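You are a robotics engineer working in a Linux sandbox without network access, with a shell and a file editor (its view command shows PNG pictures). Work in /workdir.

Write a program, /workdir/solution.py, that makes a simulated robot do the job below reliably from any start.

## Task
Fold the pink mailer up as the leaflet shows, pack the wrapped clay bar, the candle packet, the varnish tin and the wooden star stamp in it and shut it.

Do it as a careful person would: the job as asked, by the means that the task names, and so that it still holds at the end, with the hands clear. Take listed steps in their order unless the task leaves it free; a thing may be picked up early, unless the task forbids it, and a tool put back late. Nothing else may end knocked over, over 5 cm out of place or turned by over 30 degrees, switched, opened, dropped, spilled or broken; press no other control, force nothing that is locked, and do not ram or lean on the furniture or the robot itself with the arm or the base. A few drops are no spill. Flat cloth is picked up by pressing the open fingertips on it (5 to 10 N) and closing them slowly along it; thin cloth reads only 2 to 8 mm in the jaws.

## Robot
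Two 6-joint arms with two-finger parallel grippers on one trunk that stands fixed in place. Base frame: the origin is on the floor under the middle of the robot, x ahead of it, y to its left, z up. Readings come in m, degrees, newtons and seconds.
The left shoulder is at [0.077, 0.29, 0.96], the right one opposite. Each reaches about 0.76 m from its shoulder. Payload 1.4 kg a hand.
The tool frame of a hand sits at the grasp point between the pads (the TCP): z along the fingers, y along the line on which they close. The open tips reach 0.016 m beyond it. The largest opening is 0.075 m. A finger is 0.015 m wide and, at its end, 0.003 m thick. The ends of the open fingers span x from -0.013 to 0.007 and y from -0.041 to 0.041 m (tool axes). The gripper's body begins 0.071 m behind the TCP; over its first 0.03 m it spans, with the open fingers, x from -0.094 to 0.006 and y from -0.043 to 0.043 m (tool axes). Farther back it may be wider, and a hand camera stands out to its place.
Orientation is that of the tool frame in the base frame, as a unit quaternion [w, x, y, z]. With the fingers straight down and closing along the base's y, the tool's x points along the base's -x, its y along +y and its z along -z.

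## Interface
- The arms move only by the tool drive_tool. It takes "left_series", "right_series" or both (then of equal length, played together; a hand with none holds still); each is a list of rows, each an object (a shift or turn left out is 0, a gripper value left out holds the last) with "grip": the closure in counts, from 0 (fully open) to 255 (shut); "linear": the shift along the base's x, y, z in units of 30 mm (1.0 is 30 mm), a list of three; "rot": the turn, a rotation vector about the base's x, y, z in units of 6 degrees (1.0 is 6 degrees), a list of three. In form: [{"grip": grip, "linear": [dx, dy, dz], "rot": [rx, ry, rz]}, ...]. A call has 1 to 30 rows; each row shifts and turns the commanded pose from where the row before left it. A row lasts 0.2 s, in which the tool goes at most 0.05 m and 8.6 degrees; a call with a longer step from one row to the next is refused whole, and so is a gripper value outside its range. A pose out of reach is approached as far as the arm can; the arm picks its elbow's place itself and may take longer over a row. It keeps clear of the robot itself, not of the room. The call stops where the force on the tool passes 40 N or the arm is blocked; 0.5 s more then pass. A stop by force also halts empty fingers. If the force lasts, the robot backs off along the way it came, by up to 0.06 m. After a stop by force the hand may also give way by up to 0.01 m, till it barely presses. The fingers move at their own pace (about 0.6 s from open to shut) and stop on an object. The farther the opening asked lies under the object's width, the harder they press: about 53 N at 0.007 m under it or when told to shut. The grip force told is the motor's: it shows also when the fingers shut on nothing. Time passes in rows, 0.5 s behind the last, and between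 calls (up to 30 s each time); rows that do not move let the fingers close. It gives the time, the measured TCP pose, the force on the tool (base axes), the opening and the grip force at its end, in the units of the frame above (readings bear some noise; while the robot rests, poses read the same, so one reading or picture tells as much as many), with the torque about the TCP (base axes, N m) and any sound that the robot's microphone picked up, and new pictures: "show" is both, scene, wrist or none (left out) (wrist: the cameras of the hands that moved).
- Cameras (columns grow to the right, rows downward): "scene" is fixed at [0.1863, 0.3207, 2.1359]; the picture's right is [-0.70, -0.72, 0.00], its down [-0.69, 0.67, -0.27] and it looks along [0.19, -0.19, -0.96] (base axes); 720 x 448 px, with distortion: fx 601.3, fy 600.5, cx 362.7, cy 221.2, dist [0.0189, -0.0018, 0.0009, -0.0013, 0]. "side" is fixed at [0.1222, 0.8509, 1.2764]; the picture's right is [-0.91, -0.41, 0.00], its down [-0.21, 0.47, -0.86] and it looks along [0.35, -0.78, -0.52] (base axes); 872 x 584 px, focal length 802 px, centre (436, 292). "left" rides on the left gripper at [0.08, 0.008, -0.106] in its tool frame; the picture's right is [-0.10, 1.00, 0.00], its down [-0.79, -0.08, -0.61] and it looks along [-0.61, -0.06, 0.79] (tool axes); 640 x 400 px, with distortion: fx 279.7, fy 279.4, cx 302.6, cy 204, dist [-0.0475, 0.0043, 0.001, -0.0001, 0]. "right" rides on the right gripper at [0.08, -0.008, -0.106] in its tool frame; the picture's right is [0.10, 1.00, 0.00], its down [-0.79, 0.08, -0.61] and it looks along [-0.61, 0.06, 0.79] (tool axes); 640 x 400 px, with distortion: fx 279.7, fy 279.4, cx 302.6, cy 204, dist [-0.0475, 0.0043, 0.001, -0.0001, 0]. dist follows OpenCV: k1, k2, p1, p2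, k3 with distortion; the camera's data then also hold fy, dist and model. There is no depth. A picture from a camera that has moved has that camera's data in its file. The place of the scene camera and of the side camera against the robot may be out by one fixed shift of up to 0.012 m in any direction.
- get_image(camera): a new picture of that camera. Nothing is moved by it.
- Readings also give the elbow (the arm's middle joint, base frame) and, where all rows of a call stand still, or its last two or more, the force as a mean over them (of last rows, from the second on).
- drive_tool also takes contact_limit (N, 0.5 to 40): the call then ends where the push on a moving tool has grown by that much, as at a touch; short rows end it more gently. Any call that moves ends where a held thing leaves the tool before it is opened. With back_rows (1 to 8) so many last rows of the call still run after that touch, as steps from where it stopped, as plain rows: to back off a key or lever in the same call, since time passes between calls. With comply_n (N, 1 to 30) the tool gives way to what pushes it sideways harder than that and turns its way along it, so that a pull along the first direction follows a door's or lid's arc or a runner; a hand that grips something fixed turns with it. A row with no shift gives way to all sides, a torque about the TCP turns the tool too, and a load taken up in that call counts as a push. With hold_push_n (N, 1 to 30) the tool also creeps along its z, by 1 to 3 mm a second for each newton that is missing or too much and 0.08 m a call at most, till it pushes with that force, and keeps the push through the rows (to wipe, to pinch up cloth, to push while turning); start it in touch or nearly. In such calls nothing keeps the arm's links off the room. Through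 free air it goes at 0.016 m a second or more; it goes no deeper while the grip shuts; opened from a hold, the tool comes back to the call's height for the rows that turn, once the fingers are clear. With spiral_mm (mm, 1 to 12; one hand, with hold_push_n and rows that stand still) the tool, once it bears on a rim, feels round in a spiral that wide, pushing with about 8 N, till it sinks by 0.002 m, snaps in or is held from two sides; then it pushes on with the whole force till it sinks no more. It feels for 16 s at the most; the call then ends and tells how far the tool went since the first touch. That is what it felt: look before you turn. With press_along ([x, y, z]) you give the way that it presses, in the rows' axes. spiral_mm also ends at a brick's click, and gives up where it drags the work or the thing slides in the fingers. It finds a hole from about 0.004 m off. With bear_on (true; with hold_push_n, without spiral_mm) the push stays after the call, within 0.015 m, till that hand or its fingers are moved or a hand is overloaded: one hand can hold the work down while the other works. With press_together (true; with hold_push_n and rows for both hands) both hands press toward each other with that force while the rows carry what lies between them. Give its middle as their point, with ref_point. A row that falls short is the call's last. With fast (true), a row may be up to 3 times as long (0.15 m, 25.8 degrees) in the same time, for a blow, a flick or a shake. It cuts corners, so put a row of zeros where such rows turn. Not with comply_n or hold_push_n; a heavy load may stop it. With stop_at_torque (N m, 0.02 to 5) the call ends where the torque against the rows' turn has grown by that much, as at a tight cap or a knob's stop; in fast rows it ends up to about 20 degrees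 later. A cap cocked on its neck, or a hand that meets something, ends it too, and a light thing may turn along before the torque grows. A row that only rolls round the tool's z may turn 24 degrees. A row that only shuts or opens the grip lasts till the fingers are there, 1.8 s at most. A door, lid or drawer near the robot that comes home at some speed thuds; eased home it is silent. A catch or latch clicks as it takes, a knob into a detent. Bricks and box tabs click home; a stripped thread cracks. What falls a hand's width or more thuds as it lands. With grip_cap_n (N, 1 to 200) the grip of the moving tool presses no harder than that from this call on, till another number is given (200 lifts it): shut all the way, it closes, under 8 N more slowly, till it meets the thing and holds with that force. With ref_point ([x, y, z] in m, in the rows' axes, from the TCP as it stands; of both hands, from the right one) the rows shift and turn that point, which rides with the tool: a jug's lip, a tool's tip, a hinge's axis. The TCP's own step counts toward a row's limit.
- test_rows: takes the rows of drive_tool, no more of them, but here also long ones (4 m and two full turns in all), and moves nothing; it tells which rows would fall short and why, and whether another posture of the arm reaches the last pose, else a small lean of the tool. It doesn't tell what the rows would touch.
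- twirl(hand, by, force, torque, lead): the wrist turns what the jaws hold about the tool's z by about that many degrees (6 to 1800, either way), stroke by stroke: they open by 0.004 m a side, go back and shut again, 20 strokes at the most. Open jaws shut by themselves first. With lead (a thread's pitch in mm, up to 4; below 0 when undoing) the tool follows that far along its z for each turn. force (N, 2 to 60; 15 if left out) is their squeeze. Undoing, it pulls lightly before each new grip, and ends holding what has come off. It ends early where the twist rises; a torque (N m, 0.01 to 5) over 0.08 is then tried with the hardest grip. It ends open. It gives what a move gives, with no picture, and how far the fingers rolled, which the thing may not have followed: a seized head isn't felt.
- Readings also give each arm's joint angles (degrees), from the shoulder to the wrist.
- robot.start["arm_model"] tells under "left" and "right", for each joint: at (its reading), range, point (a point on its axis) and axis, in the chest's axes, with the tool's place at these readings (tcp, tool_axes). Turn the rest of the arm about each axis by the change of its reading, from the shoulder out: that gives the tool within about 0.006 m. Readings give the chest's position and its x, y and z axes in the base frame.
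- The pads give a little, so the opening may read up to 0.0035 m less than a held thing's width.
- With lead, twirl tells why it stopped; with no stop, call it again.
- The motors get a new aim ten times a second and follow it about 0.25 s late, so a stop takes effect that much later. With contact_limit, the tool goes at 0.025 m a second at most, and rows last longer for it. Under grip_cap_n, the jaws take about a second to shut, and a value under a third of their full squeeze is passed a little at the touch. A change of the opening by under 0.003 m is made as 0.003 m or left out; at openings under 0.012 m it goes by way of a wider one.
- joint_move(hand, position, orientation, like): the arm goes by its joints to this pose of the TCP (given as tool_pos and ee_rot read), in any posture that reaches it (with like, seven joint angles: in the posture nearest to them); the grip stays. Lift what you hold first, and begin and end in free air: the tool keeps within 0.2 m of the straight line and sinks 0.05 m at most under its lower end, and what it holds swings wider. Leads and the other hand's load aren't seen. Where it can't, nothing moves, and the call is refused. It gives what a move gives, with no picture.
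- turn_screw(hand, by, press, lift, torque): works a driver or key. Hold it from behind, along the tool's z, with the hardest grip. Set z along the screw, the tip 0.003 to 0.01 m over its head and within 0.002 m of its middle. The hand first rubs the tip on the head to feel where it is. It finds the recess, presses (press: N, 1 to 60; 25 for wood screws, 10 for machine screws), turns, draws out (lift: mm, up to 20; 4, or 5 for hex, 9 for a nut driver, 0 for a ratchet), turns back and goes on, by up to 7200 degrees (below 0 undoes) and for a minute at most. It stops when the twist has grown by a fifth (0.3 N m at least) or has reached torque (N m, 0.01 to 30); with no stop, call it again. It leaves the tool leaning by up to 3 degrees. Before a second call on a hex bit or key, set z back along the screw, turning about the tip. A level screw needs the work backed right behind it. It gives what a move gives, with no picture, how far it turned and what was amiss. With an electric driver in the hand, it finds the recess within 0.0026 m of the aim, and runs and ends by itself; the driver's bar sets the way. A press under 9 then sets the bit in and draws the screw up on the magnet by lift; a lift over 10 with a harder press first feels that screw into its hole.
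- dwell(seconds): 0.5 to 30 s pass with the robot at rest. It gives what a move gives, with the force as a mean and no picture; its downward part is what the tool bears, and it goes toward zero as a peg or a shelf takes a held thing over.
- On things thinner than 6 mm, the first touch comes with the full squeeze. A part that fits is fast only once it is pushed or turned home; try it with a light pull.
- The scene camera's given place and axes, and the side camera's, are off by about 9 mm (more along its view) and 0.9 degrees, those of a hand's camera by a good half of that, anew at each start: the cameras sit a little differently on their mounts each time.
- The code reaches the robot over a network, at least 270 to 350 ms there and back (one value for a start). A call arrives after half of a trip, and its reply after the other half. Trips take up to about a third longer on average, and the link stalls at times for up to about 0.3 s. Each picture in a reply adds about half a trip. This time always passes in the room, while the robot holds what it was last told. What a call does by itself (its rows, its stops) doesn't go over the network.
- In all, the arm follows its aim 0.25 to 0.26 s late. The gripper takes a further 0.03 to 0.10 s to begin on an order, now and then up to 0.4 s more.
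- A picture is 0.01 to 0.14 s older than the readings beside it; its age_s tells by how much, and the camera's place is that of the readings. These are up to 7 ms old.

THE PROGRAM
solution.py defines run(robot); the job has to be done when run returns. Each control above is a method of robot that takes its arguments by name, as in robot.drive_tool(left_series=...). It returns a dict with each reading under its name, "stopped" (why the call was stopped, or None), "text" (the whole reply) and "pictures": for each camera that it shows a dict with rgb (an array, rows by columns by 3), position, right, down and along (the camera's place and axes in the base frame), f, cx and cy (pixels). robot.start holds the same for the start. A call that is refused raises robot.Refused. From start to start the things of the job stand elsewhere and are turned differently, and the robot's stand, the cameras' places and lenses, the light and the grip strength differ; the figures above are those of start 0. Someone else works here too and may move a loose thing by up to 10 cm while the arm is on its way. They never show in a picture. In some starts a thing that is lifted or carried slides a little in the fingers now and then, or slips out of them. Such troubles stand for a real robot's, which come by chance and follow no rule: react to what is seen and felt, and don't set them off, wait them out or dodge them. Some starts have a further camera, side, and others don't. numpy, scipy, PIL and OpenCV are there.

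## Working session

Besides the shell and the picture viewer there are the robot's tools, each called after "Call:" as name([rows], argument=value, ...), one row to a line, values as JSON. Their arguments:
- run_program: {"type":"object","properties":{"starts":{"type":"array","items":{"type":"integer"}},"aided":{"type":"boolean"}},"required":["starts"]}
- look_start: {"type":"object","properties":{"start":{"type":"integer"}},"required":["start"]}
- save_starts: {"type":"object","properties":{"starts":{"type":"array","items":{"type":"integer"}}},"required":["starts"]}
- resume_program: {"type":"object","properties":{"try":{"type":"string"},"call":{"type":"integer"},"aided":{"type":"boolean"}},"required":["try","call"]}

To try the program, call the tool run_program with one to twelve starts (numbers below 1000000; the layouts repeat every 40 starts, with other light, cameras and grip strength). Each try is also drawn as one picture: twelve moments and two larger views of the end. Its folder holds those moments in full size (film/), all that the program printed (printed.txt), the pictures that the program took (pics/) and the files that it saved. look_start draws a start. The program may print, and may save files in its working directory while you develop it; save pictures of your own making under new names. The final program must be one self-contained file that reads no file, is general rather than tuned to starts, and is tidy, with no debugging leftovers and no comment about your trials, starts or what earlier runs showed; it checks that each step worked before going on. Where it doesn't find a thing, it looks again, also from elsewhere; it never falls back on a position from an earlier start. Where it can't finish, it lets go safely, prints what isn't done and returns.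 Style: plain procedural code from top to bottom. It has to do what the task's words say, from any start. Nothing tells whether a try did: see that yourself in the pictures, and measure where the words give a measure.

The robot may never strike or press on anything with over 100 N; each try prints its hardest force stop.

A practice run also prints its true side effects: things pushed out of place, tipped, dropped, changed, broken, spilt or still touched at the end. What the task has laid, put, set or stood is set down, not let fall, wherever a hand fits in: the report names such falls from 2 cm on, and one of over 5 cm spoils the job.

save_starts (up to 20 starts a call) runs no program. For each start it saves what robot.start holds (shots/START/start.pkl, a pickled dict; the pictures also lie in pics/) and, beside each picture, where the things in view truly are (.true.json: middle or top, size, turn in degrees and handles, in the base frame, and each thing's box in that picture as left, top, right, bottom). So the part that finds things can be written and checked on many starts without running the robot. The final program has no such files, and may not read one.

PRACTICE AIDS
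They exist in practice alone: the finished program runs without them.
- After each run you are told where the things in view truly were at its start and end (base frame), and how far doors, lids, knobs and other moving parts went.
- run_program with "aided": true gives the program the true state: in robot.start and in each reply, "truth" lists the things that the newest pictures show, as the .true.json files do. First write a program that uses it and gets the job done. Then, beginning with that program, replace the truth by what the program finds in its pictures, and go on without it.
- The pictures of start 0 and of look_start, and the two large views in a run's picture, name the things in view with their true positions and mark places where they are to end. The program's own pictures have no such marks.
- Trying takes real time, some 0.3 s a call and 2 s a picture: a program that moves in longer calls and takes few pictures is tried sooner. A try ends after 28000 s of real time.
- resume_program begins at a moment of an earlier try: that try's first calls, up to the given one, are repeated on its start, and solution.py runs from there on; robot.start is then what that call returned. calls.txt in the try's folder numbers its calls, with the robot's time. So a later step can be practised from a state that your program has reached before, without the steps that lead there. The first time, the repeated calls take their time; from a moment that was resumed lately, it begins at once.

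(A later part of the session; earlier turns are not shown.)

View /workdir/tmp/a.png

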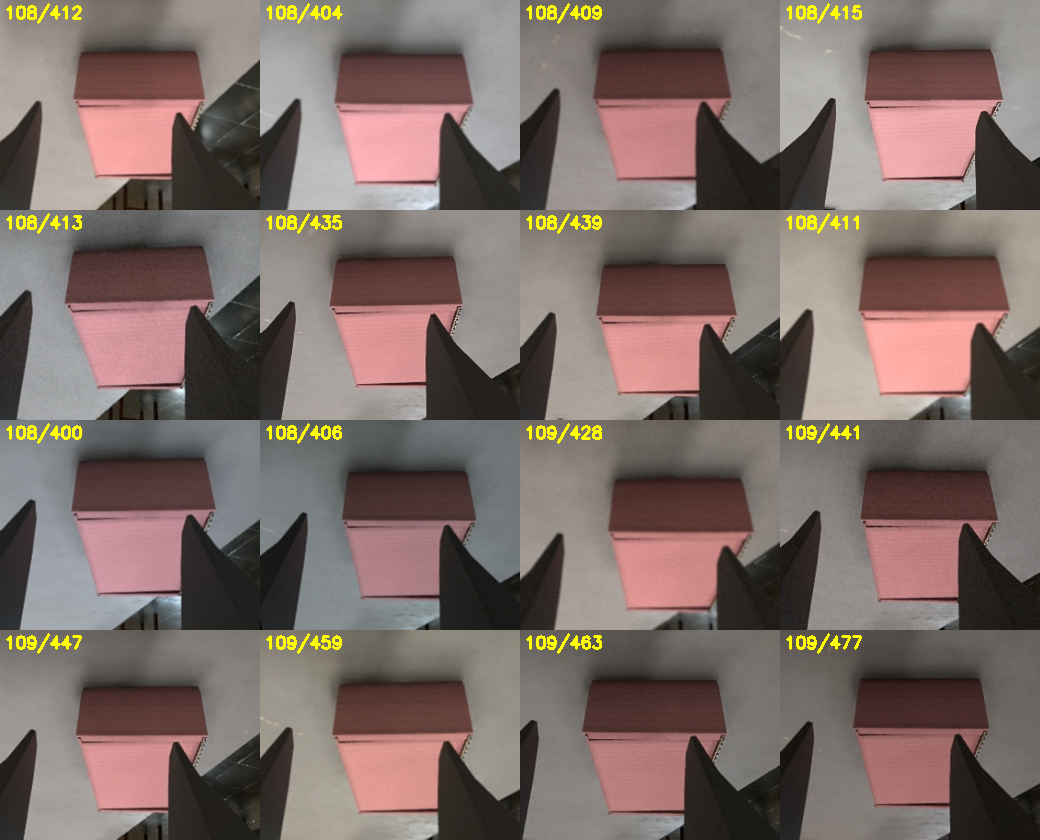

